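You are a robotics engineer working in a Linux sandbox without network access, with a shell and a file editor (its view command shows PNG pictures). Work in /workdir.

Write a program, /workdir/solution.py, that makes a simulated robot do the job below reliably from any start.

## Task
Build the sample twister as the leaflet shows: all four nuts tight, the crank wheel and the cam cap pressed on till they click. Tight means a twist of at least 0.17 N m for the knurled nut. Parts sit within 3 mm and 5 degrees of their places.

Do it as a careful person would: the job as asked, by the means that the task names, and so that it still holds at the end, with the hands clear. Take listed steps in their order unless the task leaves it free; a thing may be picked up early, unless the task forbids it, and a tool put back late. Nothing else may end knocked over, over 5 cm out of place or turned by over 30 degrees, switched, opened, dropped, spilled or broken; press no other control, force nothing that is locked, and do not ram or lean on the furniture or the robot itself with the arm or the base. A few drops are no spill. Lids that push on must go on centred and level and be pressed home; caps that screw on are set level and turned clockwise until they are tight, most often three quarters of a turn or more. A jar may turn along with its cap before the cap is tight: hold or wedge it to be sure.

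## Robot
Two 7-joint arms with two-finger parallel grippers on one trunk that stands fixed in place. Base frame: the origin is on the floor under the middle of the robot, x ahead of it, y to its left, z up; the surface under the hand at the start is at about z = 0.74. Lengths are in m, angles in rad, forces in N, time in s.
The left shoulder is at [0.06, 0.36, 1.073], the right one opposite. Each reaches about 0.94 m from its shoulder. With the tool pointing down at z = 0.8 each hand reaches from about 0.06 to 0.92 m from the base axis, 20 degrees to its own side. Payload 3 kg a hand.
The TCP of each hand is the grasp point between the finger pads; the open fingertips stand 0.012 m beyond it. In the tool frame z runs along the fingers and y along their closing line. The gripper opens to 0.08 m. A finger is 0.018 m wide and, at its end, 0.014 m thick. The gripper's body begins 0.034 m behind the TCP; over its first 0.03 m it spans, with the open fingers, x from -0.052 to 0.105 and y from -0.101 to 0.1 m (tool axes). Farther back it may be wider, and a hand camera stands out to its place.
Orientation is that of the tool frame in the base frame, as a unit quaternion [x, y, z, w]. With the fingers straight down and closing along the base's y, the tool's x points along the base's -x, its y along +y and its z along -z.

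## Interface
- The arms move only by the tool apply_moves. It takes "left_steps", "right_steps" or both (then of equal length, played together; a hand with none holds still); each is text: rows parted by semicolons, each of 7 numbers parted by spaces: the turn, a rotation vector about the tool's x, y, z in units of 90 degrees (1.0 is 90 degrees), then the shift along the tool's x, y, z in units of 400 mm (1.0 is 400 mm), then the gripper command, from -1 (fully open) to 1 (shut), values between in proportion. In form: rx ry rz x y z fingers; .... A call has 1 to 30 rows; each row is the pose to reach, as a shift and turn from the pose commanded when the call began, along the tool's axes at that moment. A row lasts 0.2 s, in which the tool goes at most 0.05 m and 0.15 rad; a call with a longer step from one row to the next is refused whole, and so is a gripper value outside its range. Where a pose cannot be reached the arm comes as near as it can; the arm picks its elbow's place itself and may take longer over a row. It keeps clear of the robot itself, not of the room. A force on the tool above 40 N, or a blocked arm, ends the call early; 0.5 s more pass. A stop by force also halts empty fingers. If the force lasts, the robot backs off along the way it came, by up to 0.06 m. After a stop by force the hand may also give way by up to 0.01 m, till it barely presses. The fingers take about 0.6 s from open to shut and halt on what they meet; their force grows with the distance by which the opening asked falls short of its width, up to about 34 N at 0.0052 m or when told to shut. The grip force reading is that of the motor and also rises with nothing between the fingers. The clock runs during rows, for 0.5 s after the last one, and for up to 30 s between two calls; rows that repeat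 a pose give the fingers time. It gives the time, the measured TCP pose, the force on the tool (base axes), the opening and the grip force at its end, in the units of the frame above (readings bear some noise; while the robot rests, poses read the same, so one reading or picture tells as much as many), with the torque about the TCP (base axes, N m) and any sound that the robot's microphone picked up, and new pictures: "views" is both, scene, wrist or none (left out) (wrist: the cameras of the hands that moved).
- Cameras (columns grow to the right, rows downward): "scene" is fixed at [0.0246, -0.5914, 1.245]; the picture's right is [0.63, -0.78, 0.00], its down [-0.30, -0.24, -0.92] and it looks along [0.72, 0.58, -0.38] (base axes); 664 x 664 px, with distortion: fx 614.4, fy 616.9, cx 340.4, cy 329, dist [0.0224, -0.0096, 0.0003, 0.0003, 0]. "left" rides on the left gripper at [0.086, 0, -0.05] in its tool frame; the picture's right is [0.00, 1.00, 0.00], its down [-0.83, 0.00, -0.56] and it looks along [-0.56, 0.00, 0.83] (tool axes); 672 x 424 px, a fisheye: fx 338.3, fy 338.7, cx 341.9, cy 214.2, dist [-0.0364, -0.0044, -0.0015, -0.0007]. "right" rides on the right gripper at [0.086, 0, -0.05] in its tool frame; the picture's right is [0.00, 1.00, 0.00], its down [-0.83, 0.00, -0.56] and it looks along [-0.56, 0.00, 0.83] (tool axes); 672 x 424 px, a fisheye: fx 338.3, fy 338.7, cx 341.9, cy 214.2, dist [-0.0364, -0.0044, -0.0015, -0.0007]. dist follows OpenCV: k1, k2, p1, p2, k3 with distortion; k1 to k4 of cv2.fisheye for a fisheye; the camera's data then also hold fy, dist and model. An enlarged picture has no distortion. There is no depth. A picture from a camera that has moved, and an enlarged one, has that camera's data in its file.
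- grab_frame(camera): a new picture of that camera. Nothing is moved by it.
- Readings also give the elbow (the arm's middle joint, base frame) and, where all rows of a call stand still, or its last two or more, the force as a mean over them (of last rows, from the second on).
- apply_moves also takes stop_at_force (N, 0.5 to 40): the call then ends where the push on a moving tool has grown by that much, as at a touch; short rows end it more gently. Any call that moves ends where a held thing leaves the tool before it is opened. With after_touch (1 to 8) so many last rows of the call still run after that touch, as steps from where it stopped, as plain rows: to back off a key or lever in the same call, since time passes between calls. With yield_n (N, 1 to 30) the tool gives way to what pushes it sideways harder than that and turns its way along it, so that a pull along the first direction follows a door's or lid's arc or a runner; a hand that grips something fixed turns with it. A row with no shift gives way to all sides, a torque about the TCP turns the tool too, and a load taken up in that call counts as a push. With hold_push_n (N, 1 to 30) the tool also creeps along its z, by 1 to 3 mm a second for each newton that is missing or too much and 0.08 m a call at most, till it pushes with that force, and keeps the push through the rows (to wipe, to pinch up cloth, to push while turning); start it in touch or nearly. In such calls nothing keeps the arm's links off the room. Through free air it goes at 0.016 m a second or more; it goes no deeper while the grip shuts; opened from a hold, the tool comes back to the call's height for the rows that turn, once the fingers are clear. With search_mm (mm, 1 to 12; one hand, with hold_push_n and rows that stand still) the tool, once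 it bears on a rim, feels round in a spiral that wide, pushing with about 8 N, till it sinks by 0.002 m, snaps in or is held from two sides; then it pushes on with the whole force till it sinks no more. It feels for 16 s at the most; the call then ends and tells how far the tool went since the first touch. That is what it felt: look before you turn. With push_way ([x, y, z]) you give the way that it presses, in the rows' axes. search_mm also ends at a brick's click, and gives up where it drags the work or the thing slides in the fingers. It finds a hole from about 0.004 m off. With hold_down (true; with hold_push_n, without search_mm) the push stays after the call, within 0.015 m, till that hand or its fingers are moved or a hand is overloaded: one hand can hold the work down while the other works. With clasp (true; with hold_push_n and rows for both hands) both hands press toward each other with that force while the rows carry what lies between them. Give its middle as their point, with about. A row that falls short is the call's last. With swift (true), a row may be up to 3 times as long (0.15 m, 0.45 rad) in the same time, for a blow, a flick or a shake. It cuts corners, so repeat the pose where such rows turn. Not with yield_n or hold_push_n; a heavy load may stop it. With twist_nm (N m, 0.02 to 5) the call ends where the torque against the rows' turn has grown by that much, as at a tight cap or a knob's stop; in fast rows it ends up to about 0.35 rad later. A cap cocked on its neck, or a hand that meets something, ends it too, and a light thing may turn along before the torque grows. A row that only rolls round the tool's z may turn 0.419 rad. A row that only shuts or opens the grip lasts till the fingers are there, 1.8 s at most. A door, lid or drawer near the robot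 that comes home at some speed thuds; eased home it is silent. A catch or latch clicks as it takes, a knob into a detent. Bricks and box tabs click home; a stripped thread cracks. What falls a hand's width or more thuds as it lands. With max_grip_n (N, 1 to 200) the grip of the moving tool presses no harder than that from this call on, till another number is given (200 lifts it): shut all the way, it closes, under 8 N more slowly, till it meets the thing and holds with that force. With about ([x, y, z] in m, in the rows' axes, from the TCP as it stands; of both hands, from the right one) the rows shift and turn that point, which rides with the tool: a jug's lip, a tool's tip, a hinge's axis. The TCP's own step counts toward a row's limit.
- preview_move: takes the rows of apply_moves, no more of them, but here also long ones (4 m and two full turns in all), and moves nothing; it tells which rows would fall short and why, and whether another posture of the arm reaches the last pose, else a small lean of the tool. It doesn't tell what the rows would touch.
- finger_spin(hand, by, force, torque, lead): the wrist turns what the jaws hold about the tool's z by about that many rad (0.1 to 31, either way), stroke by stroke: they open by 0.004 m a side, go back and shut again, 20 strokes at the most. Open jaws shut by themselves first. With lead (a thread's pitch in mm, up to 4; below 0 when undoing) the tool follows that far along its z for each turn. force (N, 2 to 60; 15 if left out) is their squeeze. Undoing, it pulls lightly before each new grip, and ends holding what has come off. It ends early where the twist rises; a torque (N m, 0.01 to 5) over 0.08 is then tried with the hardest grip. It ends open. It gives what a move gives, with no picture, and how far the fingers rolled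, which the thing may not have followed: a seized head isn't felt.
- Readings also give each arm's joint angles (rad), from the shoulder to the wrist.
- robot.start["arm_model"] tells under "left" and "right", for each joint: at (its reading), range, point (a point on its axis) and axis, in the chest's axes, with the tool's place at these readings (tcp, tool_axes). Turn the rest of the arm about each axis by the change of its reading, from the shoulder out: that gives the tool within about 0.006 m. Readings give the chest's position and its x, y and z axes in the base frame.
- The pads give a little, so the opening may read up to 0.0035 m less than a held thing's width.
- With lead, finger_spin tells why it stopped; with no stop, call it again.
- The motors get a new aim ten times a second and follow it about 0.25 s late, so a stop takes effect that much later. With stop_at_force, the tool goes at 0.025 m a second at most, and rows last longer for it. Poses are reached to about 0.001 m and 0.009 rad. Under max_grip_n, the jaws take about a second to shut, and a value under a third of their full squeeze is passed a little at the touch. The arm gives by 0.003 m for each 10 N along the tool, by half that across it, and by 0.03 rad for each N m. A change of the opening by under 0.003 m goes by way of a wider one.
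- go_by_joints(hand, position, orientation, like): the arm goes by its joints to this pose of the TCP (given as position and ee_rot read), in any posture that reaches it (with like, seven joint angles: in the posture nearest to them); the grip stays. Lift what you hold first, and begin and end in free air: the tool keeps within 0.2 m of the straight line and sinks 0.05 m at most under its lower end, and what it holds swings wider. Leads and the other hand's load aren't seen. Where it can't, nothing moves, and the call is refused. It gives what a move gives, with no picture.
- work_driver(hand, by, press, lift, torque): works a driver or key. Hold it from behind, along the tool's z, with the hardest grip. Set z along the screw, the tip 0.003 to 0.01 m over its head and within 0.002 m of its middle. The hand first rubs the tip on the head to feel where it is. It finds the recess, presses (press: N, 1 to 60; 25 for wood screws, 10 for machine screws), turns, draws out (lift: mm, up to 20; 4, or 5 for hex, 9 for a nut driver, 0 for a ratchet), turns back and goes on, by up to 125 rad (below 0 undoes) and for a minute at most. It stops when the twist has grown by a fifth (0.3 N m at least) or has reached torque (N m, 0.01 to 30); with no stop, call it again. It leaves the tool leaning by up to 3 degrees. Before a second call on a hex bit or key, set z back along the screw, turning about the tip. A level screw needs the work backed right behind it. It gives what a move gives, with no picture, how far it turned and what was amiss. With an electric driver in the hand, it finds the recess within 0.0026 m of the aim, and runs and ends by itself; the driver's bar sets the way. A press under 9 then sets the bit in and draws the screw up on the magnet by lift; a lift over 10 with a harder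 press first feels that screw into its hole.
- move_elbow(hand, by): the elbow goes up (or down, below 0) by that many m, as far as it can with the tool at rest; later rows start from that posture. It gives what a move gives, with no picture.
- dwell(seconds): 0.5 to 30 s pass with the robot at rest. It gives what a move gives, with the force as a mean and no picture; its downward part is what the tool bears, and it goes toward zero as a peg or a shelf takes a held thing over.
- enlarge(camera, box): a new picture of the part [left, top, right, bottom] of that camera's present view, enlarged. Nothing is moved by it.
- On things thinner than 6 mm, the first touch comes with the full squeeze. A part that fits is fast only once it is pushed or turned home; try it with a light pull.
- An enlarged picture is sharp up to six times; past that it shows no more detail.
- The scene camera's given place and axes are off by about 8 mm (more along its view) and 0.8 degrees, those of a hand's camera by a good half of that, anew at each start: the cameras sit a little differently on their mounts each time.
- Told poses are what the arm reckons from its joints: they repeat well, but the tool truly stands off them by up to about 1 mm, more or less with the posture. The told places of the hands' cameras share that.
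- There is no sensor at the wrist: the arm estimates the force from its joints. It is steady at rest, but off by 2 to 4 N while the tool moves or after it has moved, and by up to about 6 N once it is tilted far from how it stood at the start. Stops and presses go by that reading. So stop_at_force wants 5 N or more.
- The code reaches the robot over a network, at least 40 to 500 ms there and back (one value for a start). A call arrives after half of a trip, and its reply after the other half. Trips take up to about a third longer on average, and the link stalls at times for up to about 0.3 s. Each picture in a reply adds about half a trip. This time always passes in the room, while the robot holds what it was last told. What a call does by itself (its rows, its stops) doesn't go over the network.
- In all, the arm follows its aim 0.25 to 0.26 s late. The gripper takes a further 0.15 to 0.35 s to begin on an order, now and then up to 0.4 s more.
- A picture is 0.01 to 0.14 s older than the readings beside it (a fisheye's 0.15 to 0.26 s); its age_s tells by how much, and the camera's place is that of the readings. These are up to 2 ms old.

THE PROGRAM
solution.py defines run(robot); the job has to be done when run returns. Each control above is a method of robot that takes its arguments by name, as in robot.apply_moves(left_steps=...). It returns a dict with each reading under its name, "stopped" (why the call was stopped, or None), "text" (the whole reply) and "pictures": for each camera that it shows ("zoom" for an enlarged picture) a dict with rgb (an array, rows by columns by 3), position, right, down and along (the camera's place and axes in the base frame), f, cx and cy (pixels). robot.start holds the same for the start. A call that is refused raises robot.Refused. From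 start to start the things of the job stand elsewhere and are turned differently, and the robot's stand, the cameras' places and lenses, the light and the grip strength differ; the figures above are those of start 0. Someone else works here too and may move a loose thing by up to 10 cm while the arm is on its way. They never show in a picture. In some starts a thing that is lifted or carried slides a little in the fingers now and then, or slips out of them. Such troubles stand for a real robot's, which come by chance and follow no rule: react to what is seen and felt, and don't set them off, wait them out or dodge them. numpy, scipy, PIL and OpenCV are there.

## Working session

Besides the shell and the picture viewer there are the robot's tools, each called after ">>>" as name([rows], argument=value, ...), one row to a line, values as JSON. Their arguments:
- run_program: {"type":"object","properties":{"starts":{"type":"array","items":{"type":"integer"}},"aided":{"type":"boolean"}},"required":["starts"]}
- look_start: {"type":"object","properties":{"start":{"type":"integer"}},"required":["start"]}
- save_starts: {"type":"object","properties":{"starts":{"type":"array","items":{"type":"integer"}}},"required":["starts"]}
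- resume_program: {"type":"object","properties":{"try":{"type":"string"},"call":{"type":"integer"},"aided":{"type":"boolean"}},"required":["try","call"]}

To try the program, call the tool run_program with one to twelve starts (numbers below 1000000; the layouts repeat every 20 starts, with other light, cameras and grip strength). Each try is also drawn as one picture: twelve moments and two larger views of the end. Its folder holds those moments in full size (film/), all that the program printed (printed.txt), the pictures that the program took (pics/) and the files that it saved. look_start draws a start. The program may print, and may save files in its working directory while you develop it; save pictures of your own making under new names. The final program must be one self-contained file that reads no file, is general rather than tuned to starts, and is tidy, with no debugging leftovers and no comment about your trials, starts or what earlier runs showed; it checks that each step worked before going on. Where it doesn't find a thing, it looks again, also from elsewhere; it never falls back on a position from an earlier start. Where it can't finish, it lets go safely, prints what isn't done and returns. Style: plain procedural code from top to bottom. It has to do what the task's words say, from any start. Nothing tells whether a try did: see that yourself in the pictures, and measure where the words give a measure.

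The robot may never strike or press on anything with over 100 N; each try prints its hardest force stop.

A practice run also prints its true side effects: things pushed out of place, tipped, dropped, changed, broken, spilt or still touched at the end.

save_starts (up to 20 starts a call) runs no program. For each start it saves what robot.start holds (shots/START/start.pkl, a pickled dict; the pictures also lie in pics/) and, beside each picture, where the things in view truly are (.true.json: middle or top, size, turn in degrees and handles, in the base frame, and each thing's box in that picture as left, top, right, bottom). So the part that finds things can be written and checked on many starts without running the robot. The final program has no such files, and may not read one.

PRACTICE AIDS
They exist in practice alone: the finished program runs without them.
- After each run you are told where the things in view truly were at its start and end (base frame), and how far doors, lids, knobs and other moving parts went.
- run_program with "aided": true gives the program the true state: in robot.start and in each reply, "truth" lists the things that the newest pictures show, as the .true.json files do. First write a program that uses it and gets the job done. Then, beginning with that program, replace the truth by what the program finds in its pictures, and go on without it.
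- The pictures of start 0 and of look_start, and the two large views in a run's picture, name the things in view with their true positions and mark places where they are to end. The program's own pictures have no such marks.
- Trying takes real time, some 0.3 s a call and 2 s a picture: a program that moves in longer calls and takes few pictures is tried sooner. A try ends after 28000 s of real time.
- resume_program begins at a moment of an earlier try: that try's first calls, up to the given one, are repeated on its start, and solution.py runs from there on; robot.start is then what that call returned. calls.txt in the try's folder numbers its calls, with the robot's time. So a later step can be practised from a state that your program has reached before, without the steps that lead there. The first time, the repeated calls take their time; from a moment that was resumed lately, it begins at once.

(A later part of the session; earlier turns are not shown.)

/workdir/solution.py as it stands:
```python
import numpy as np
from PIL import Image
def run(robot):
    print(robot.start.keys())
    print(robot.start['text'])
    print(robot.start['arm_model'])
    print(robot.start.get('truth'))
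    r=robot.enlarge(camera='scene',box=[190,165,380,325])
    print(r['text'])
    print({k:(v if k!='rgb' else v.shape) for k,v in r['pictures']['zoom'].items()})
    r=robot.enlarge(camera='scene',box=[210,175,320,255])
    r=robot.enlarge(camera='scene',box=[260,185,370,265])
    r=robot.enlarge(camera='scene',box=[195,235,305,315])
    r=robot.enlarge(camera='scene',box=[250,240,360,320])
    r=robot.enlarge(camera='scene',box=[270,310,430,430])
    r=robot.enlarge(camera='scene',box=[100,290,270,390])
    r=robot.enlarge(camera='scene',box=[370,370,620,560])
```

```bash
cd /workdir/runs/002_start0/pics; python3 -c "
from PIL import Image
ims=[Image.open(f'00{i}_zoom.png') for i in (2,3,4,5)]
W=Image.new('RGB',(1328,1328))
for i,m in enumerate(ims): W.paste(m,((i%2)*664,(i//2)*664))
W.save('/workdir/pics/a.png')
ims=[Image.open(f'00{i}_zoom.png') for i in (6,7)]
W=Image.new('RGB',(1328,664))
for i,m in enumerate(ims): W.paste(m,((i%2)*664,(i//2)*664))
W.save('/workdir/pics/b.png')
"
```

```text
(no output)
```

View /workdir/pics/a.png

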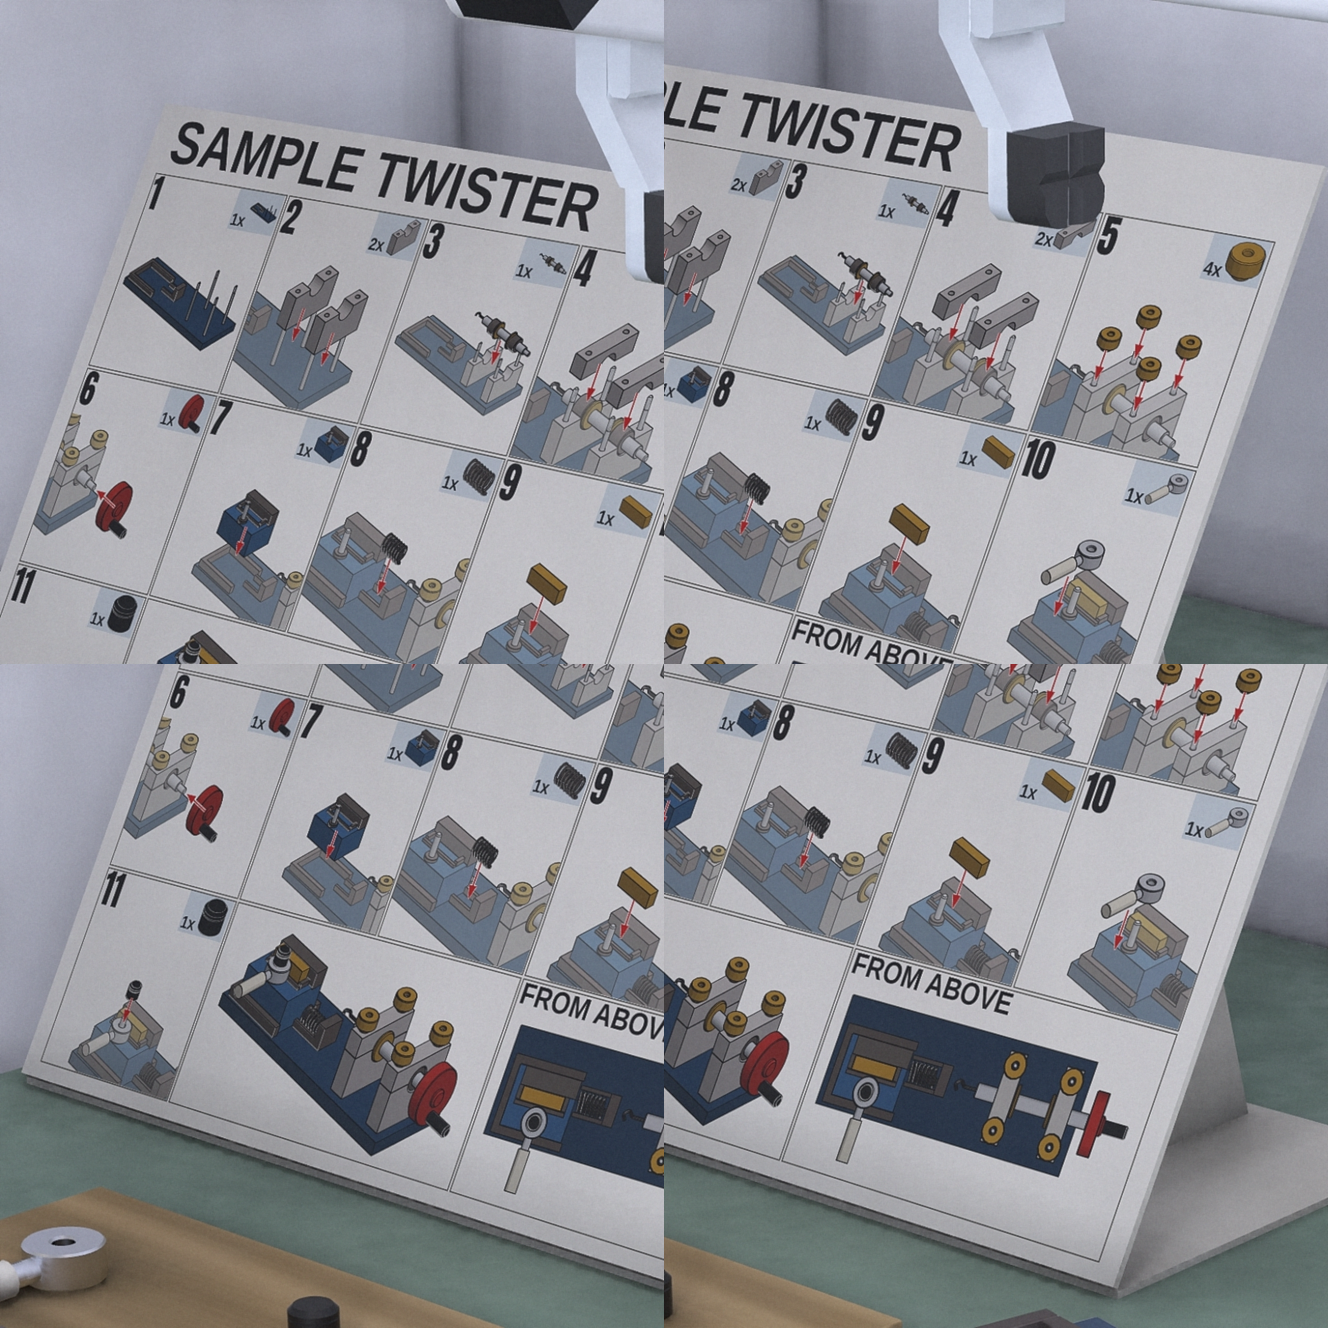

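View /workdir/pics/b.png

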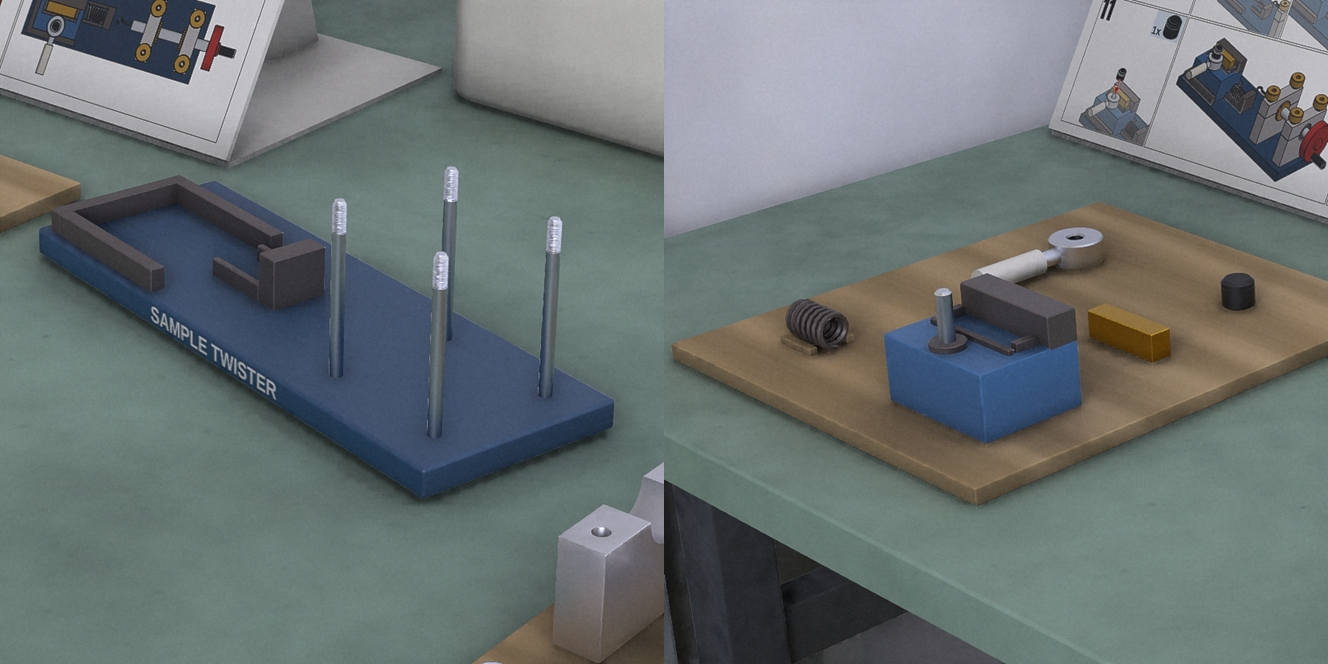

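```bash
cd /workdir; python3 -c "
from PIL import Image
import pickle
W=Image.new('RGB',(5*400,4*400))
for s in range(20):
    st=pickle.load(open(f'shots/{s}/start.pkl','rb'))
    W.paste(Image.fromarray(st['pictures']['scene']['rgb']).resize((400,400)),((s%5)*400,(s//5)*400))
    print(s,[(c,p['rgb'].shape,p['f'],p['cx'],p['cy'],p.get('dist')) for c,p in st['pictures'].items()])
W.save('pics/a.png')
W=Image.new('RGB',(4*504,5*318))
for s in range(20):
    st=pickle.load(open(f'shots/{s}/start.pkl','rb'))
    W.paste(Image.fromarray(st['pictures']['right']['rgb']).resize((504,318)),((s%4)*504,(s//4)*318))
W.save('pics/b.png')
"
```

```text
0 [('scene', (664, 664, 3), 614.4, 340.4, 329.0, array([ 0.0224, -0.0096,  0.0003,  0.0003,  0.    ])), ('right', (424, 672, 3), 338.3, 341.9, 214.2, array([-0.0364, -0.0044, -0.0015, -0.0007])), ('left', (424, 672, 3), 338.3, 341.9, 214.2, array([-0.0364, -0.0044, -0.0015, -0.0007]))]
1 [('scene', (664, 664, 3), 896.1, 340.4, 329.0, array([ 0.0224, -0.0096,  0.0003,  0.0003,  0.    ])), ('right', (424, 672, 3), 338.3, 341.9, 214.2, array([-0.0364, -0.0044, -0.0015, -0.0007])), ('left', (424, 672, 3), 338.3, 341.9, 214.2, array([-0.0364, -0.0044, -0.0015, -0.0007]))]
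2 [('scene', (664, 664, 3), 863.6, 340.4, 329.0, array([ 0.0224, -0.0096,  0.0003,  0.0003,  0.    ])), ('right', (424, 672, 3), 338.3, 341.9, 214.2, array([-0.0364, -0.0044, -0.0015, -0.0007])), ('left', (424, 672, 3), 338.3, 341.9, 214.2, array([-0.0364, -0.0044, -0.0015, -0.0007]))]
3 [('scene', (664, 664, 3), 651.2, 340.4, 329.0, array([ 0.0224, -0.0096,  0.0003,  0.0003,  0.    ])), ('right', (424, 672, 3), 338.3, 341.9, 214.2, array([-0.0364, -0.0044, -0.0015, -0.0007])), ('left', (424, 672, 3), 338.3, 341.9, 214.2, array([-0.0364, -0.0044, -0.0015, -0.0007]))]
4 [('scene', (664, 664, 3), 843.5, 340.4, 329.0, array([ 0.0224, -0.0096,  0.0003,  0.0003,  0.    ])), ('right', (424, 672, 3), 338.3, 341.9, 214.2, array([-0.0364, -0.0044, -0.0015, -0.0007])), ('left', (424, 672, 3), 338.3, 341.9, 214.2, array([-0.0364, -0.0044, -0.0015, -0.0007]))]
5 [('scene', (664, 664, 3), 666.6, 340.4, 329.0, array([ 0.0224, -0.0096,  0.0003,  0.0003,  0.    ])), ('right', (424, 672, 3), 338.3, 341.9, 214.2, array([-0.0364, -0.0044, -0.0015, -0.0007])), ('left', (424, 672, 3), 338.3, 341.9, 214.2, array([-0.0364, -0.0044, -0.0015, -0.0007]))]
6 [('scene', (664, 664, 3), 645.2, 340.4, 329.0, array([ 0.0224, -0.0096,  0.0003,  0.0003,  0.    ])), ('right', (424, 672, 3), 338.3, 341.9, 214.2, array([-0.0364, -0.0044, -0.0015, -0.0007])), ('left', (424, 672, 3), 338.3, 341.9, 214.2, array([-0.0364, -0.0044, -0.0015, -0.0007]))]
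7 [('scene', (664, 664, 3), 896.1, 340.4, 329.0, array([ 0.0224, -0.0096,  0.0003,  0.0003,  0.    ])), ('right', (424, 672, 3), 338.3, 341.9, 214.2, array([-0.0364, -0.0044, -0.0015, -0.0007])), ('left', (424, 672, 3), 338.3, 341.9, 214.2, array([-0.0364, -0.0044, -0.0015, -0.0007]))]
8 [('scene', (664, 664, 3), 704.6, 340.4, 329.0, array([ 0.0224, -0.0096,  0.0003,  0.0003,  0.    ])), ('right', (424, 672, 3), 338.3, 341.9, 214.2, array([-0.0364, -0.0044, -0.0015, -0.0007])), ('left', (424, 672, 3), 338.3, 341.9, 214.2, array([-0.0364, -0.0044, -0.0015, -0.0007]))]
9 [('scene', (664, 664, 3), 571.4, 340.4, 329.0, array([ 0.0224, -0.0096,  0.0003,  0.0003,  0.    ])), ('right', (424, 672, 3), 338.3, 341.9, 214.2, array([-0.0364, -0.0044, -0.0015, -0.0007])), ('left', (424, 672, 3), 338.3, 341.9, 214.2, array([-0.0364, -0.0044, -0.0015, -0.0007]))]
10 [('scene', (664, 664, 3), 778.3, 340.4, 329.0, array([ 0.0224, -0.0096,  0.0003,  0.0003,  0.    ])), ('right', (424, 672, 3), 338.3, 341.9, 214.2, array([-0.0364, -0.0044, -0.0015, -0.0007])), ('left', (424, 672, 3), 338.3, 341.9, 214.2, array([-0.0364, -0.0044, -0.0015, -0.0007]))]
11 [('scene', (664, 664, 3), 622.7, 340.4, 329.0, array([ 0.0224, -0.0096,  0.0003,  0.0003,  0.    ])), ('right', (424, 672, 3), 338.3, 341.9, 214.2, array([-0.0364, -0.0044, -0.0015, -0.0007])), ('left', (424, 672, 3), 338.3, 341.9, 214.2, array([-0.0364, -0.0044, -0.0015, -0.0007]))]
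12 [('scene', (664, 664, 3), 681.2, 340.4, 329.0, array([ 0.0224, -0.0096,  0.0003,  0.0003,  0.    ])), ('right', (424, 672, 3), 338.3, 341.9, 214.2, array([-0.0364, -0.0044, -0.0015, -0.0007])), ('left', (424, 672, 3), 338.3, 341.9, 214.2, array([-0.0364, -0.0044, -0.0015, -0.0007]))]
13 [('scene', (664, 664, 3), 867.7, 340.4, 329.0, array([ 0.0224, -0.0096,  0.0003,  0.0003,  0.    ])), ('right', (424, 672, 3), 338.3, 341.9, 214.2, array([-0.0364, -0.0044, -0.0015, -0.0007])), ('left', (424, 672, 3), 338.3, 341.9, 214.2, array([-0.0364, -0.0044, -0.0015, -0.0007]))]
14 [('scene', (664, 664, 3), 896.1, 340.4, 329.0, array([ 0.0224, -0.0096,  0.0003,  0.0003,  0.    ])), ('right', (424, 672, 3), 338.3, 341.9, 214.2, array([-0.0364, -0.0044, -0.0015, -0.0007])), ('left', (424, 672, 3), 338.3, 341.9, 214.2, array([-0.0364, -0.0044, -0.0015, -0.0007]))]
15 [('scene', (664, 664, 3), 808.0, 340.4, 329.0, array([ 0.0224, -0.0096,  0.0003,  0.0003,  0.    ])), ('right', (424, 672, 3), 338.3, 341.9, 214.2, array([-0.0364, -0.0044, -0.0015, -0.0007])), ('left', (424, 672, 3), 338.3, 341.9, 214.2, array([-0.0364, -0.0044, -0.0015, -0.0007]))]
16 [('scene', (664, 664, 3), 636.9, 340.4, 329.0, array([ 0.0224, -0.0096,  0.0003,  0.0003,  0.    ])), ('right', (424, 672, 3), 338.3, 341.9, 214.2, array([-0.0364, -0.0044, -0.0015, -0.0007])), ('left', (424, 672, 3), 338.3, 341.9, 214.2, array([-0.0364, -0.0044, -0.0015, -0.0007]))]
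17 [('scene', (664, 664, 3), 619.1, 340.4, 329.0, array([ 0.0224, -0.0096,  0.0003,  0.0003,  0.    ])), ('right', (424, 672, 3), 338.3, 341.9, 214.2, array([-0.0364, -0.0044, -0.0015, -0.0007])), ('left', (424, 672, 3), 338.3, 341.9, 214.2, array([-0.0364, -0.0044, -0.0015, -0.0007]))]
18 [('scene', (664, 664, 3), 628.7, 340.4, 329.0, array([ 0.0224, -0.0096,  0.0003,  0.0003,  0.    ])), ('right', (424, 672, 3), 338.3, 341.9, 214.2, array([-0.0364, -0.0044, -0.0015, -0.0007])), ('left', (424, 672, 3), 338.3, 341.9, 214.2, array([-0.0364, -0.0044, -0.0015, -0.0007]))]
19 [('scene', (664, 664, 3), 869.5, 340.4, 329.0, array([ 0.0224, -0.0096,  0.0003,  0.0003,  0.    ])), ('right', (424, 672, 3), 338.3, 341.9, 214.2, array([-0.0364, -0.0044, -0.0015, -0.0007])), ('left', (424, 672, 3), 338.3, 341.9, 214.2, array([-0.0364, -0.0044, -0.0015, -0.0007]))]
```

View /workdir/pics/a.png

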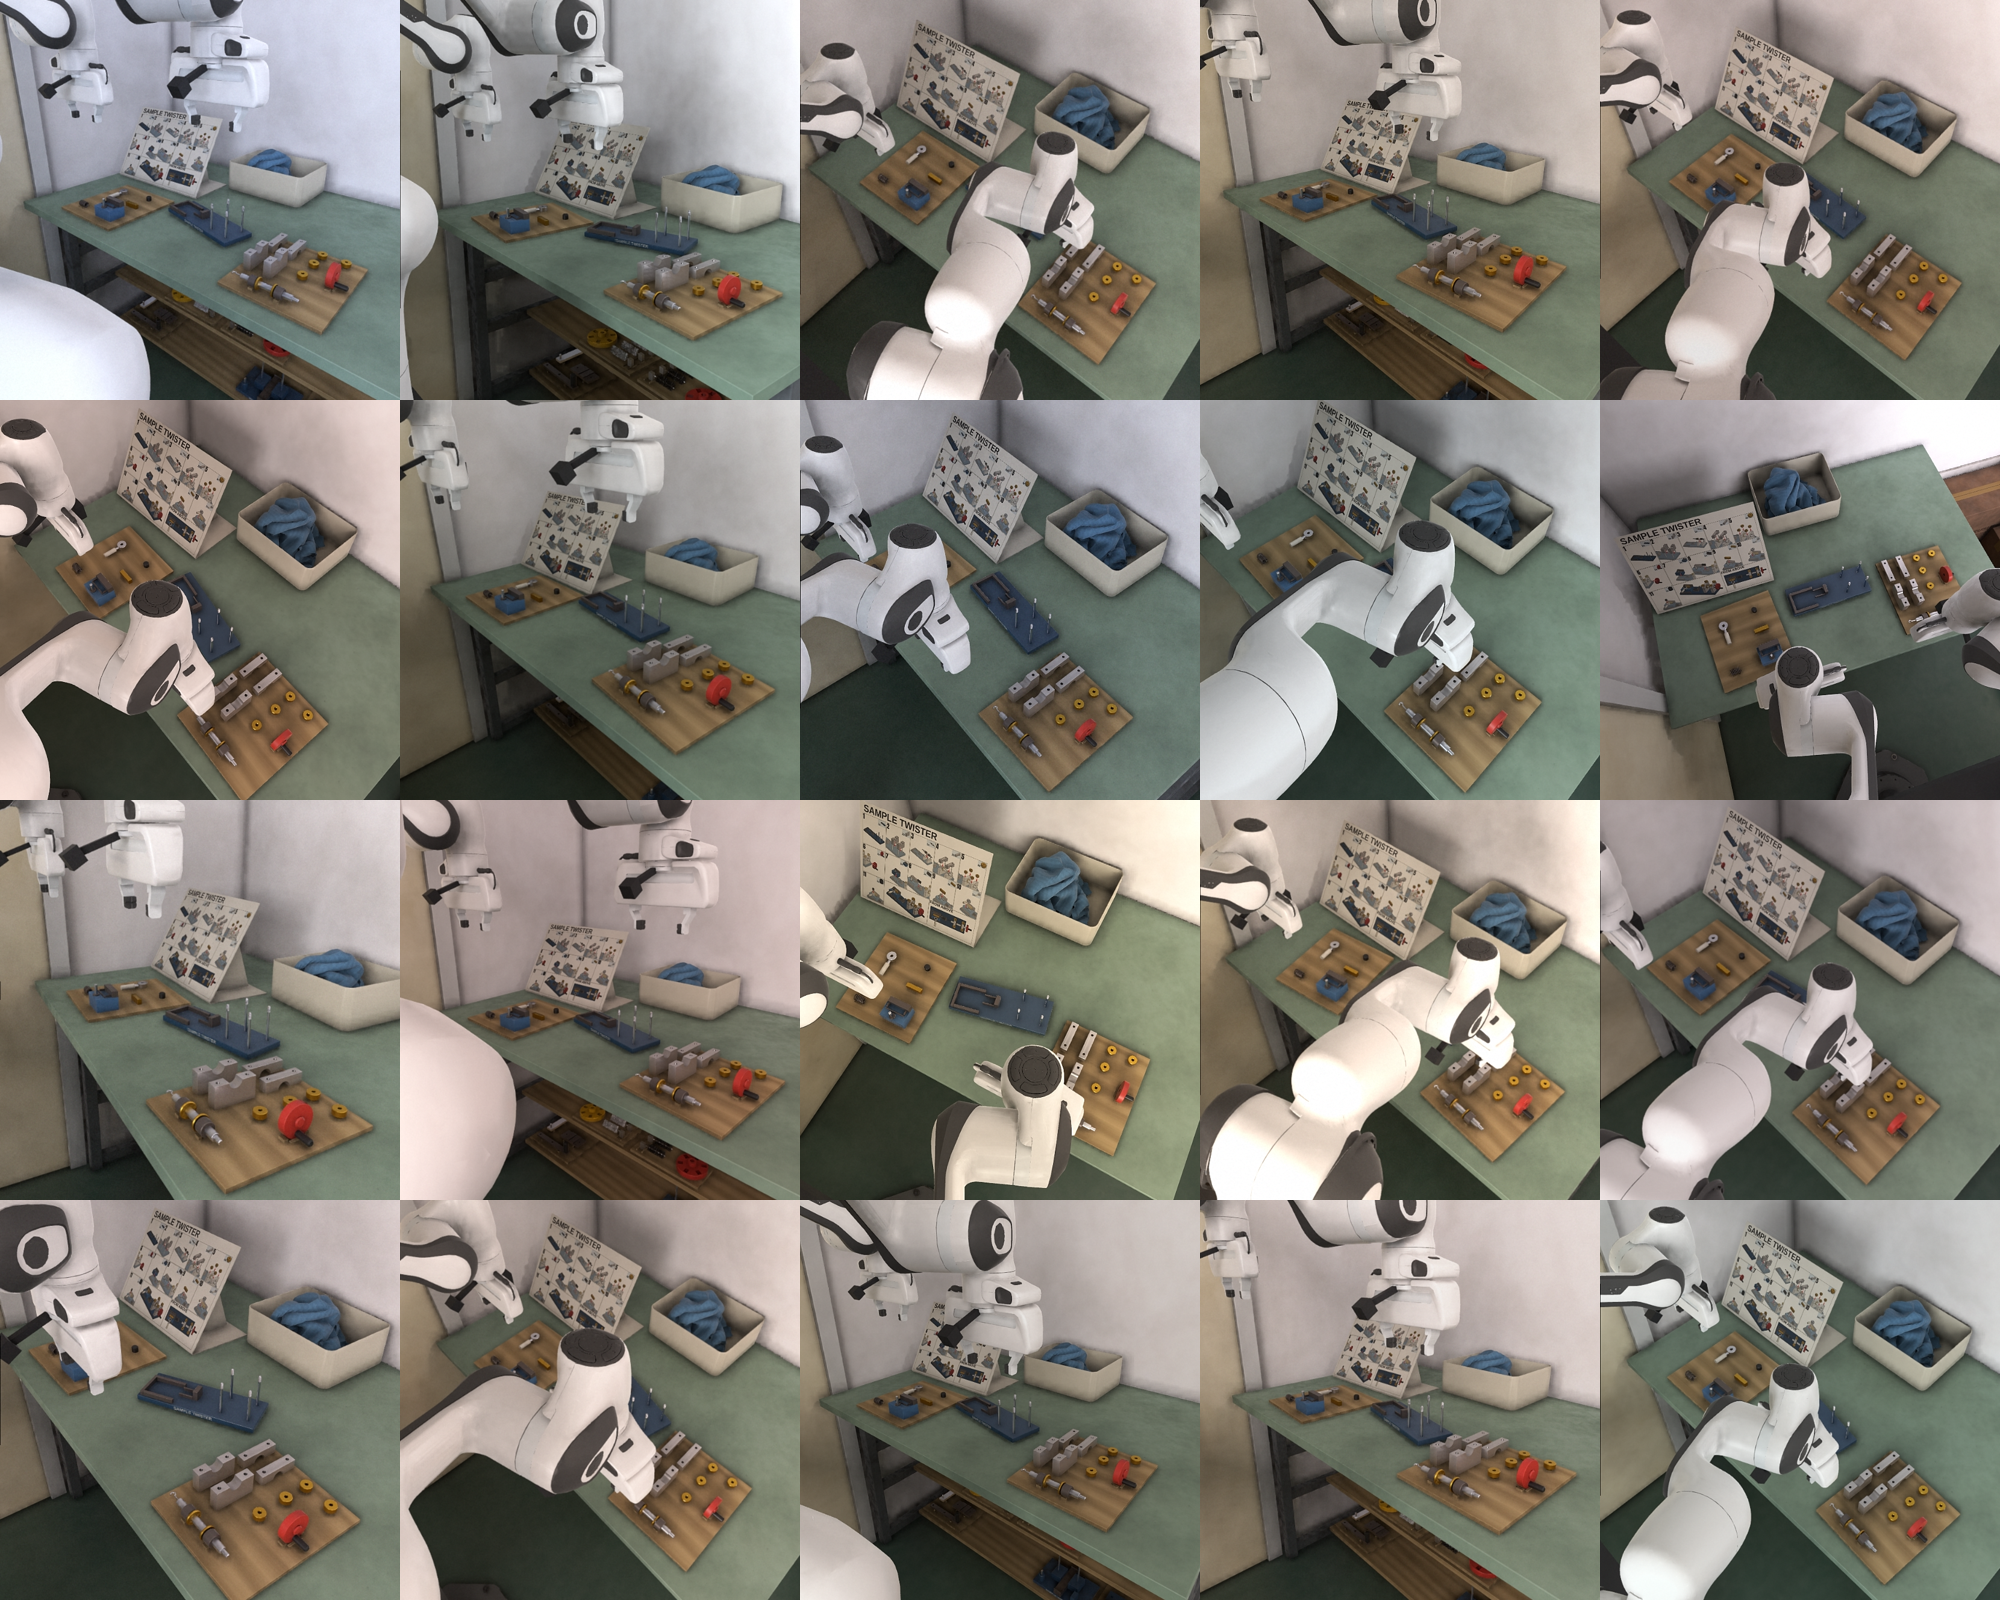

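View /workdir/pics/b.png

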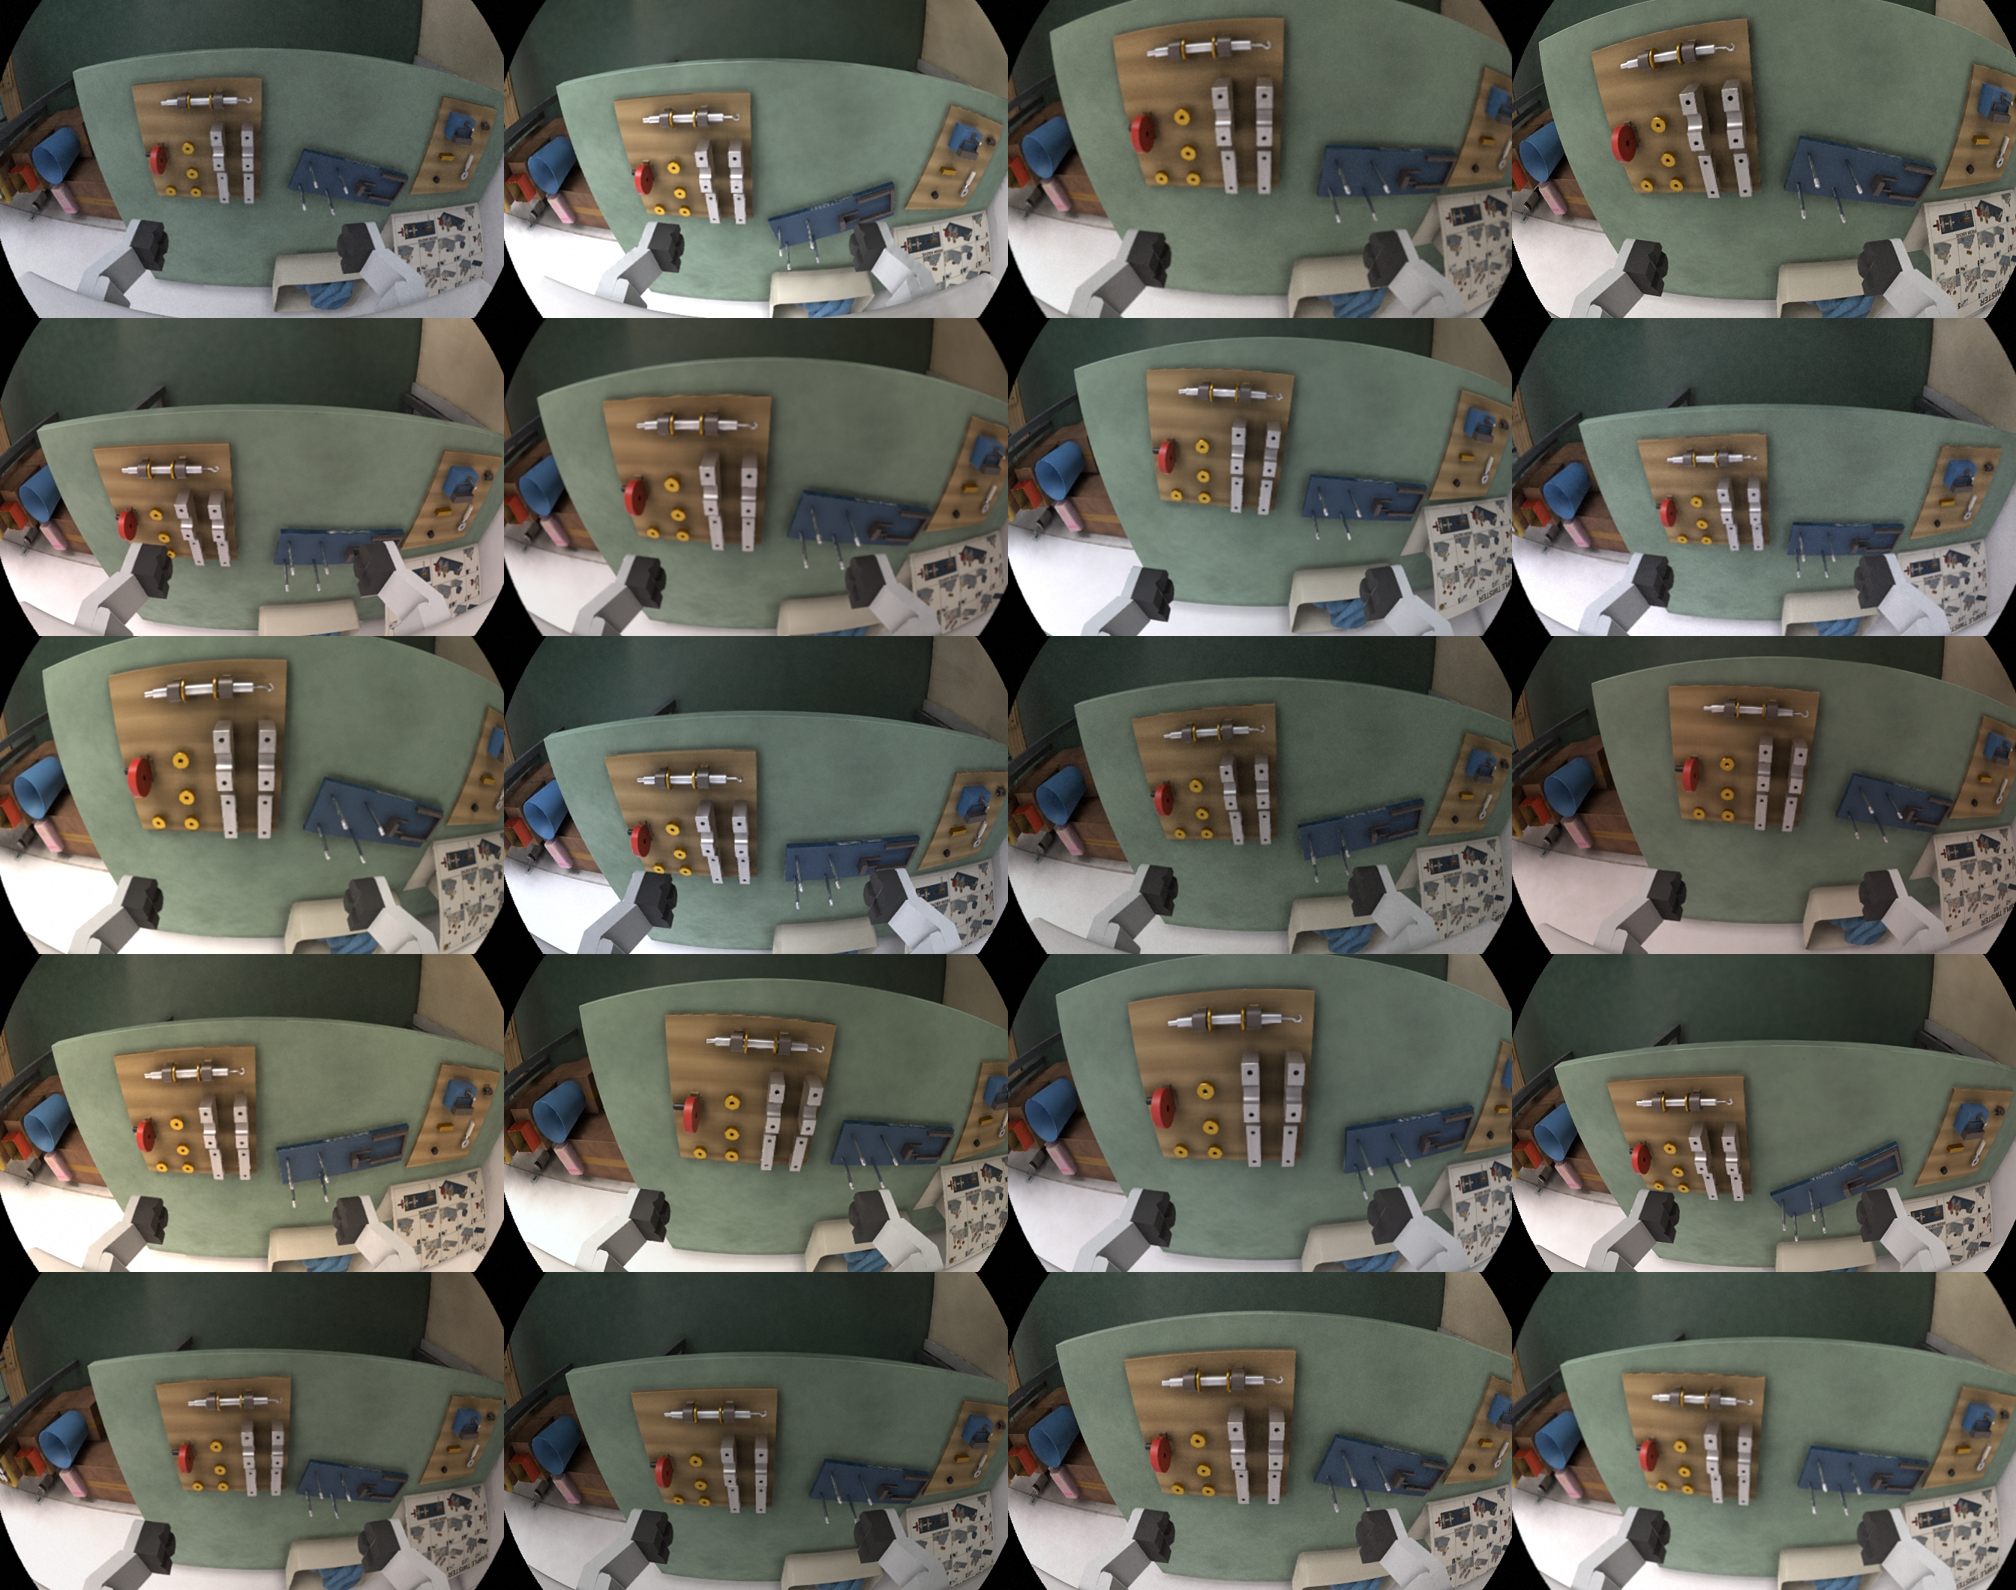

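```bash
mkdir -p /workdir/dev; cd /workdir/dev; cat > lib0.py <<'E'
import numpy as np, pickle, cv2
from scipy.spatial.transform import Rotation as Rot
S={}
def pose(p,R):
    T=np.eye(4); T[:3,:3]=R; T[:3,3]=p; return T
def Rz(a): return Rot.from_euler('z',a,degrees=True).as_matrix()
def Ry(a): return Rot.from_euler('y',a,degrees=True).as_matrix()
def Rx(a): return Rot.from_euler('x',a,degrees=True).as_matrix()
DOWN=np.diag([-1.,1,-1])
def init(robot):
    S['robot']=robot; S['last']=robot.start
    S['grip']={h:(1-2*robot.start[h+'_grip_width']/0.08 if robot.start[h+'_grip_force']<10 else 1.0) for h in('left','right')}
    for h in S['grip']: S['grip'][h]=float(np.clip(S['grip'][h],-1,1))
    S['shots']=[]
def tcp(h):
    r=S['last']; return pose(r[h+'_position'],Rot.from_quat(r[h+'_ee_rot']).as_matrix())
def rows_to(T0,way,g,step=0.045,turn=0.14):
    rows=[];A=T0
    for B in way:
        d=np.linalg.inv(A)@B; rv=Rot.from_matrix(d[:3,:3]).as_rotvec()
        n=max(1,int(np.ceil(max(np.linalg.norm(d[:3,3])/step,np.linalg.norm(rv)/turn))))
        for i in range(1,n+1):
            rows.append(A@pose(d[:3,3]*i/n,Rot.from_rotvec(rv*i/n).as_matrix()))
        A=B
    return rows
def text(T0,Ts,g):
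    out=[]
    for T in Ts:
        d=np.linalg.inv(T0)@T
        out.append(' '.join(f'{v:.6f}' for v in [*(Rot.from_matrix(d[:3,:3]).as_rotvec()/(np.pi/2)),*(d[:3,3]/0.4),g]))
    return '; '.join(out)
def move(h,*way,step=0.045,turn=0.14,hold=0,**kw):
    T0=tcp(h); Ts=rows_to(T0,way,0,step,turn); Ts+= [Ts[-1]]*hold
    while Ts:
        c,Ts=Ts[:30],Ts[30:]
        r=S['robot'].apply_moves(**{h+'_steps':text(T0,c,S['grip'][h])},**kw); S['last']=r
        T0=c[-1]
        if r['stopped']: print('STOP',r['stopped']); break
    return r
def grip(h,w,n=1,**kw):
    S['grip'][h]=float(np.clip(1-2*w/0.08,-1,1))
    r=S['robot'].apply_moves(**{h+'_steps':'; '.join([f"0 0 0 0 0 0 {S['grip'][h]:.5f}"]*n)},**kw); S['last']=r; return r
def report(h,tag=''):
    r=S['last']; T=tcp(h)
    e=Rot.from_matrix(T[:3,:3]@DOWN.T).as_euler('xyz',degrees=True)
    print(f"{tag} t={r['t']} p={r[h+'_position']} e={np.round(e,2)} F={r[h+'_force']} M={r[h+'_ft_torque']} w={r[h+'_grip_width']} gf={r[h+'_grip_force']} stop={r['stopped']}", {k:v for k,v in r.items() if 'sound' in k})
CAMP=np.array([0.086,0,-0.05]); 
def snap(h,tag,box=None):
    r=S['robot'].grab_frame(camera=h) if box is None else S['robot'].enlarge(camera=h,box=box)
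    p=dict(list(r['pictures'].values())[0]); p['tag']=tag; p['hand']=h
    if h!='scene': p['tcp']=tcp(h); p['width']=S['last'][h+'_grip_width']; p['q']=S['last'][h+'_joint angles']
    S['shots'].append(p); return p
def dump(name='shots.pkl'): pickle.dump(S['shots'],open(name,'wb'))
def aim(target,dist,yaw,pitch=0):
    """tool pose whose camera axis passes through target at dist"""
    R=Rz(yaw)@Ry(pitch)@DOWN
    a=np.array([-0.5615,0,0.8275])
    return pose(np.array(target)-R@(CAMP+a*dist),R)
def zoombox(k,cx=342,cy=214):
    w=672/k;hh=424/k
    return [int(cx-w/2),int(cy-hh/2),int(cx+w/2),int(cy+hh/2)]
E
cat > exp.py <<'E'
def run(robot):
    init(robot)
    # leaflet with left camera
    print(robot.preview_move(left_steps='0 0 0 0 0 0.1 -1')['text'])
    r=move('left',aim([0.96,0.33,0.87],0.33,0,-30)); report('left'); print(r['text'])
    p=snap('left','leaflet'); print({k:v for k,v in p.items() if k!='rgb'})
    p=snap('left','leaflet',[200,100,480,330]); print({k:v for k,v in p.items() if k!='rgb'})
    p=snap('left','leaflet',[10,10,150,110]); print({k:v for k,v in p.items() if k!='rgb'})
    for yaw in (0,60,-60):
        move('left',aim([0.72,0.35,0.76],0.25,yaw,0)); report('left'); snap('left','lboard')
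    move('left',pose([0.55,0.35,1.05],DOWN))
    for yaw in (0,60,-60):
        move('right',aim([0.75,-0.27,0.76],0.27,yaw,0)); report('right'); snap('right','rboard')
    for yaw in (0,60,-60):
        move('right',aim([0.82,0.05,0.76],0.27,yaw,0)); report('right'); snap('right','bed')
    dump()
E
cat lib0.py exp.py > ../solution.py
```

```text
(no output)
```

>>> run_program(starts=[0])

```text
start 0: the program ran to its end; ended at 31 s after 24 calls; force stops 0; side effects: none; picture: runs/003_start0/film.png
truly, at the start (base frame, m): twister bed middle [0.826, 0.053, 0.788], turned -104.0 degrees; bearing block middle [0.721, -0.187, 0.771], turned -90.0 degrees; bearing cover middle [0.828, -0.187, 0.76], turned -90.0 degrees; bearing block middle [0.721, -0.242, 0.771], turned -90.0 degrees; bearing cover middle [0.828, -0.242, 0.76], turned -90.0 degrees; twister shaft middle [0.631, -0.262, 0.764], turned 0.0 degrees; tailstock slide middle [0.656, 0.31, 0.781], turned -90.0 degrees; tailstock spring middle [0.647, 0.435, 0.759], turned 180.0 degrees; brass jaw middle [0.746, 0.31, 0.757], turned -90.0 degrees; cam lever middle [0.781, 0.425, 0.756], turned -90.0 degrees; knurled nut middle [0.846, -0.307, 0.757], turned -90.0 degrees; knurled nut middle [0.794, -0.307, 0.757], turned -90.0 degrees; knurled nut middle [0.846, -0.367, 0.757], turned -90.0 degrees; knurled nut middle [0.731, -0.307, 0.757], turned -90.0 degrees; red crank wheel middle [0.749, -0.385, 0.778], turned 180.0 degrees; black cam cap middle [0.821, 0.31, 0.757], turned -90.0 degrees
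truly, at the end (base frame, m): twister bed middle [0.826, 0.053, 0.788], turned -104.0 degrees; bearing block middle [0.721, -0.187, 0.771], turned -90.0 degrees; bearing cover middle [0.828, -0.187, 0.76], turned -90.0 degrees; bearing block middle [0.721, -0.242, 0.771], turned -90.0 degrees; bearing cover middle [0.828, -0.242, 0.76], turned -90.0 degrees; twister shaft middle [0.631, -0.262, 0.764], turned 0.0 degrees; tailstock slide middle [0.656, 0.31, 0.781], turned -90.0 degrees; tailstock spring middle [0.647, 0.435, 0.759], turned 180.0 degrees; brass jaw middle [0.746, 0.31, 0.757], turned -90.0 degrees; cam lever middle [0.781, 0.425, 0.756], turned -90.0 degrees; knurled nut middle [0.846, -0.307, 0.757], turned -90.0 degrees; knurled nut middle [0.794, -0.307, 0.757], turned -90.0 degrees; knurled nut middle [0.846, -0.367, 0.757], turned -90.0 degrees; knurled nut middle [0.731, -0.307, 0.757], turned -90.0 degrees; red crank wheel middle [0.749, -0.385, 0.778], turned 180.0 degrees; black cam cap middle [0.821, 0.31, 0.757], turned -90.0 degrees
5,  1.0127    ],
       [ 0.        ,  0.        ,  0.        ,  1.        ]]), 'width': 0.0799, 'q': [0.044, 0.337, -0.002, 1.965, -0.063, 0.316, 0.091]}
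{'position': array([0.6613, 0.3301, 1.0127]), 'right': array([0.0017, 1.    , 0.0025]), 'down': array([ 0.4345, -0.003 ,  0.9007]), 'along': array([ 9.007e-01, -4.000e-04, -4.345e-01]), 'f': 722.5, 'cx': 341.0, 'cy': 333.8, 'age_s': 0.216, 'tag': 'leaflet', 'hand': 'left', 'tcp': array([[-0.86682724,  0.00386507,  0.49859361,  0.762     ],
       [ 0.00386507,  0.999992  , -0.00103228,  0.3305    ],
       [-0.49859361,  0.00103228, -0.86683525,  1.0127    ],
       [ 0.        ,  0.        ,  0.        ,  1.        ]]), 'width': 0.0799, 'q': [0.044, 0.337, -0.002, 1.965, -0.063, 0.316, 0.091]}
{'position': array([0.6613, 0.3301, 1.0128]), 'right': array([0.0017, 1.    , 0.0025]), 'down': array([ 0.4345, -0.003 ,  0.9007]), 'along': array([ 9.007e-01, -4.000e-04, -4.345e-01]), 'f': 378.1, 'cx': 810.7, 'cy': 810.7, 'age_s': 0.225, 'tag': 'leaflet', 'hand': 'left', 'tcp': array([[-0.86682724,  0.00386507,  0.49859361,  0.762     ],
       [ 0.00386507,  0.999992  , -0.00103228,  0.3305    ],
       [-0.49859361,  0.00103228, -0.86683525,  1.0127    ],
       [ 0.        ,  0.        ,  0.        ,  1.        ]]), 'width': 0.0799, 'q': [0.044, 0.337, -0.002, 1.965, -0.063, 0.316, 0.091]}
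 t=4.9 p=[0.666, 0.3488, 0.9184] e=[-0.34 -0.11  0.11] F=[0.2, -0.2, -0.1] M=[0.07, 0.0, 0.08] w=0.0799 gf=0.1 stop=None {}
 t=7.7 p=[0.6924, 0.3032, 0.9156] e=[ 0.3  -0.17 60.26] F=[-0.1, 1.1, 1.0] M=[-0.23, 0.02, -0.21] w=0.0799 gf=0.1 stop=None {}
 t=11.9 p=[0.6933, 0.3965, 0.9161] e=[  0.2    0.12 -60.41] F=[0.4, -1.2, -0.7] M=[0.27, 0.02, -0.07] w=0.0799 gf=0.0 stop=None {}
 t=16.7 p=[0.6838, -0.2699, 0.9333] e=[0.11 0.11 0.  ] F=[-0.6, -0.2, 2.7] M=[-0.19, -0.04, -0.13] w=0.0799 gf=0.0 stop=None {}
 t=19.4 p=[0.7181, -0.3272, 0.9342] e=[ 0.  0. 60.] F=[-0.7, 0.3, 0.9] M=[-0.17, -0.01, -0.07] w=0.0799 gf=0.0 stop=None {}
 t=23.6 p=[0.7163, -0.2128, 0.9328] e=[  0.    0.  -60.1] F=[0.3, -2.6, 2.3] M=[0.07, -0.05, 0.17] w=0.0799 gf=0.1 stop=None {}
 t=27.1 p=[0.7524, 0.049, 0.9325] e=[-0.23 -0.11  0.  ] F=[-1.1, -0.5, 2.2] M=[0.0, -0.14, 0.13] w=0.0799 gf=0.0 stop=None {}
 t=29.0 p=[0.7633, 0.0316, 0.9325] e=[-0.06 -0.34 18.89] F=[-0.2, 0.1, 2.2] M=[-0.19, 0.07, 0.07] w=0.0799 gf=0.1 stop=None {}
 t=30.4 p=[0.7632, 0.033, 0.9328] e=[ 0.06 -0.36 16.79] F=[-0.9, -0.9, 1.7] M=[-0.01, -0.2, 0.1] w=0.0799 gf=0.1 stop=None {}
```

```bash
cd /workdir/runs/003_start0; ls . pics | tr '\n' ' '; head -c 1800 printed.txt; tail -8 calls.txt; python3 -c "
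from PIL import Image
import pickle
S=pickle.load(open('shots.pkl','rb'))
W=Image.new('RGB',(1344,424*3))
for i,k in enumerate([3,4,6,7,9,10]): W.paste(Image.fromarray(S[k]['rgb']),((i%2)*672,(i//2)*424))
W.save('/workdir/pics/a.png')
for s in S: print(s['tag'],s['rgb'].shape)
"
```

```text
.: calls.txt film film.png pics printed.txt shots.pkl solution.py  pics: 000_left.json 000_left.png 000_right.json 000_right.png 000_scene.json 000_scene.png 003_left.json 003_left.png 004_zoom.json 004_zoom.png 005_zoom.json 005_zoom.png 007_left.json 007_left.png 010_left.json 010_left.png 013_left.json 013_left.png 016_right.json 016_right.png 019_right.json 019_right.png 022_right.json 022_right.png 024_right.json 024_right.png 027_right.json 027_right.png 029_right.json 029_right.png every row is in reach
 t=2.1 p=[0.762, 0.3305, 1.0127] e=[  0.07 -29.91  -0.26] F=[0.3, -0.2, 0.2] M=[0.14, 0.13, -0.08] w=0.0799 gf=0.0 stop=None {}
t: 2.1
left_position: [0.762, 0.3305, 1.0127]
left_ee_rot: [0.002, 0.966, 0.0, 0.258]
left_force: [0.3, -0.2, 0.2]
left_ft_torque: [0.14, 0.13, -0.08]
left_grip_width: 0.0799
left_grip_force: 0.0
left_joint angles: [0.044, 0.337, -0.002, 1.965, -0.063, 0.316, 0.091]
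left_elbow: [0.2419, 0.3519, 1.344]
right_position: [0.5613, -0.1706, 1.12]
right_ee_rot: [0.001, 1.0, 0.0, 0.0]
right_force: [0.7, -0.3, 1.3]
right_ft_torque: [0.02, -0.01, -0.15]
right_grip_width: 0.0799
right_grip_force: 0.0
right_joint angles: [0.274, -0.07, 0.086, 2.023, 0.007, 1.189, 0.358]
right_elbow: [0.1159, -0.337, 1.394]
left joints allow a turn about the tool's z of: [4.363, -2.618]
chest position: [0.0003, 0.0002, 1.0729]
chest axes: [[1.0, 0.0, -0.0002], [0.0, 1.0, -0.0001], [0.0002, 0.0001, 1.0]]
{'position': array([0.6614, 0.3302, 1.0127]), 'right': array([0.0021, 1.    , 0.0024]), 'down': array([ 0.4347, -0.0031,  0.9006]), 'along': array([ 9.006e-01, -8.000e-04, -4.347e-01]), 'f': 338.3, 'cx': 341.9, 'cy': 214.2, 'fy': 338.7, 'dist': array([-0.0364, -0.0044, -0.0015, -0.0007]), 'model': 'fisheye', 'age_s': 0.207, 'tag': 'leaflet', 'hand': 'left', 'tcp': array([[-0.86682724,  0.00386507,  0.49859361,  0.762     ],
       [ 0.00386507,  0.999992  , -0.00103228,  0.3305    ],
       [-0.49859361,  0.00103228, -0.86683525,  1.0127    ],
       [ 0.        ,  0.        ,  0.        ,  1.        ]]), 'width': 0.0799, 'q': [0.044, 0.337, -0.002, 1.965, -0.063, 0.316, 0.091]}
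{'position': array([0.6613, 0.3301, 1.0127]), 'right': array([0.0017, 1.    , 0.0025]), 'down': array([ 0.4345, -0.003 ,  0.9007]), 'along': array([ 9.007e-01, -4.000e-04, -4.3417 23.6 s apply_moves
18 23.9 s grab_frame
19 27.1 s apply_moves
20 27.4 s grab_frame
21 29.0 s apply_moves
22 29.2 s grab_frame
23 30.4 s apply_moves
24 30.7 s grab_frame
leaflet (424, 672, 3)
leaflet (672, 672, 3)
leaflet (672, 672, 3)
lboard (424, 672, 3)
lboard (424, 672, 3)
lboard (424, 672, 3)
rboard (424, 672, 3)
rboard (424, 672, 3)
rboard (424, 672, 3)
bed (424, 672, 3)
bed (424, 672, 3)
bed (424, 672, 3)
```

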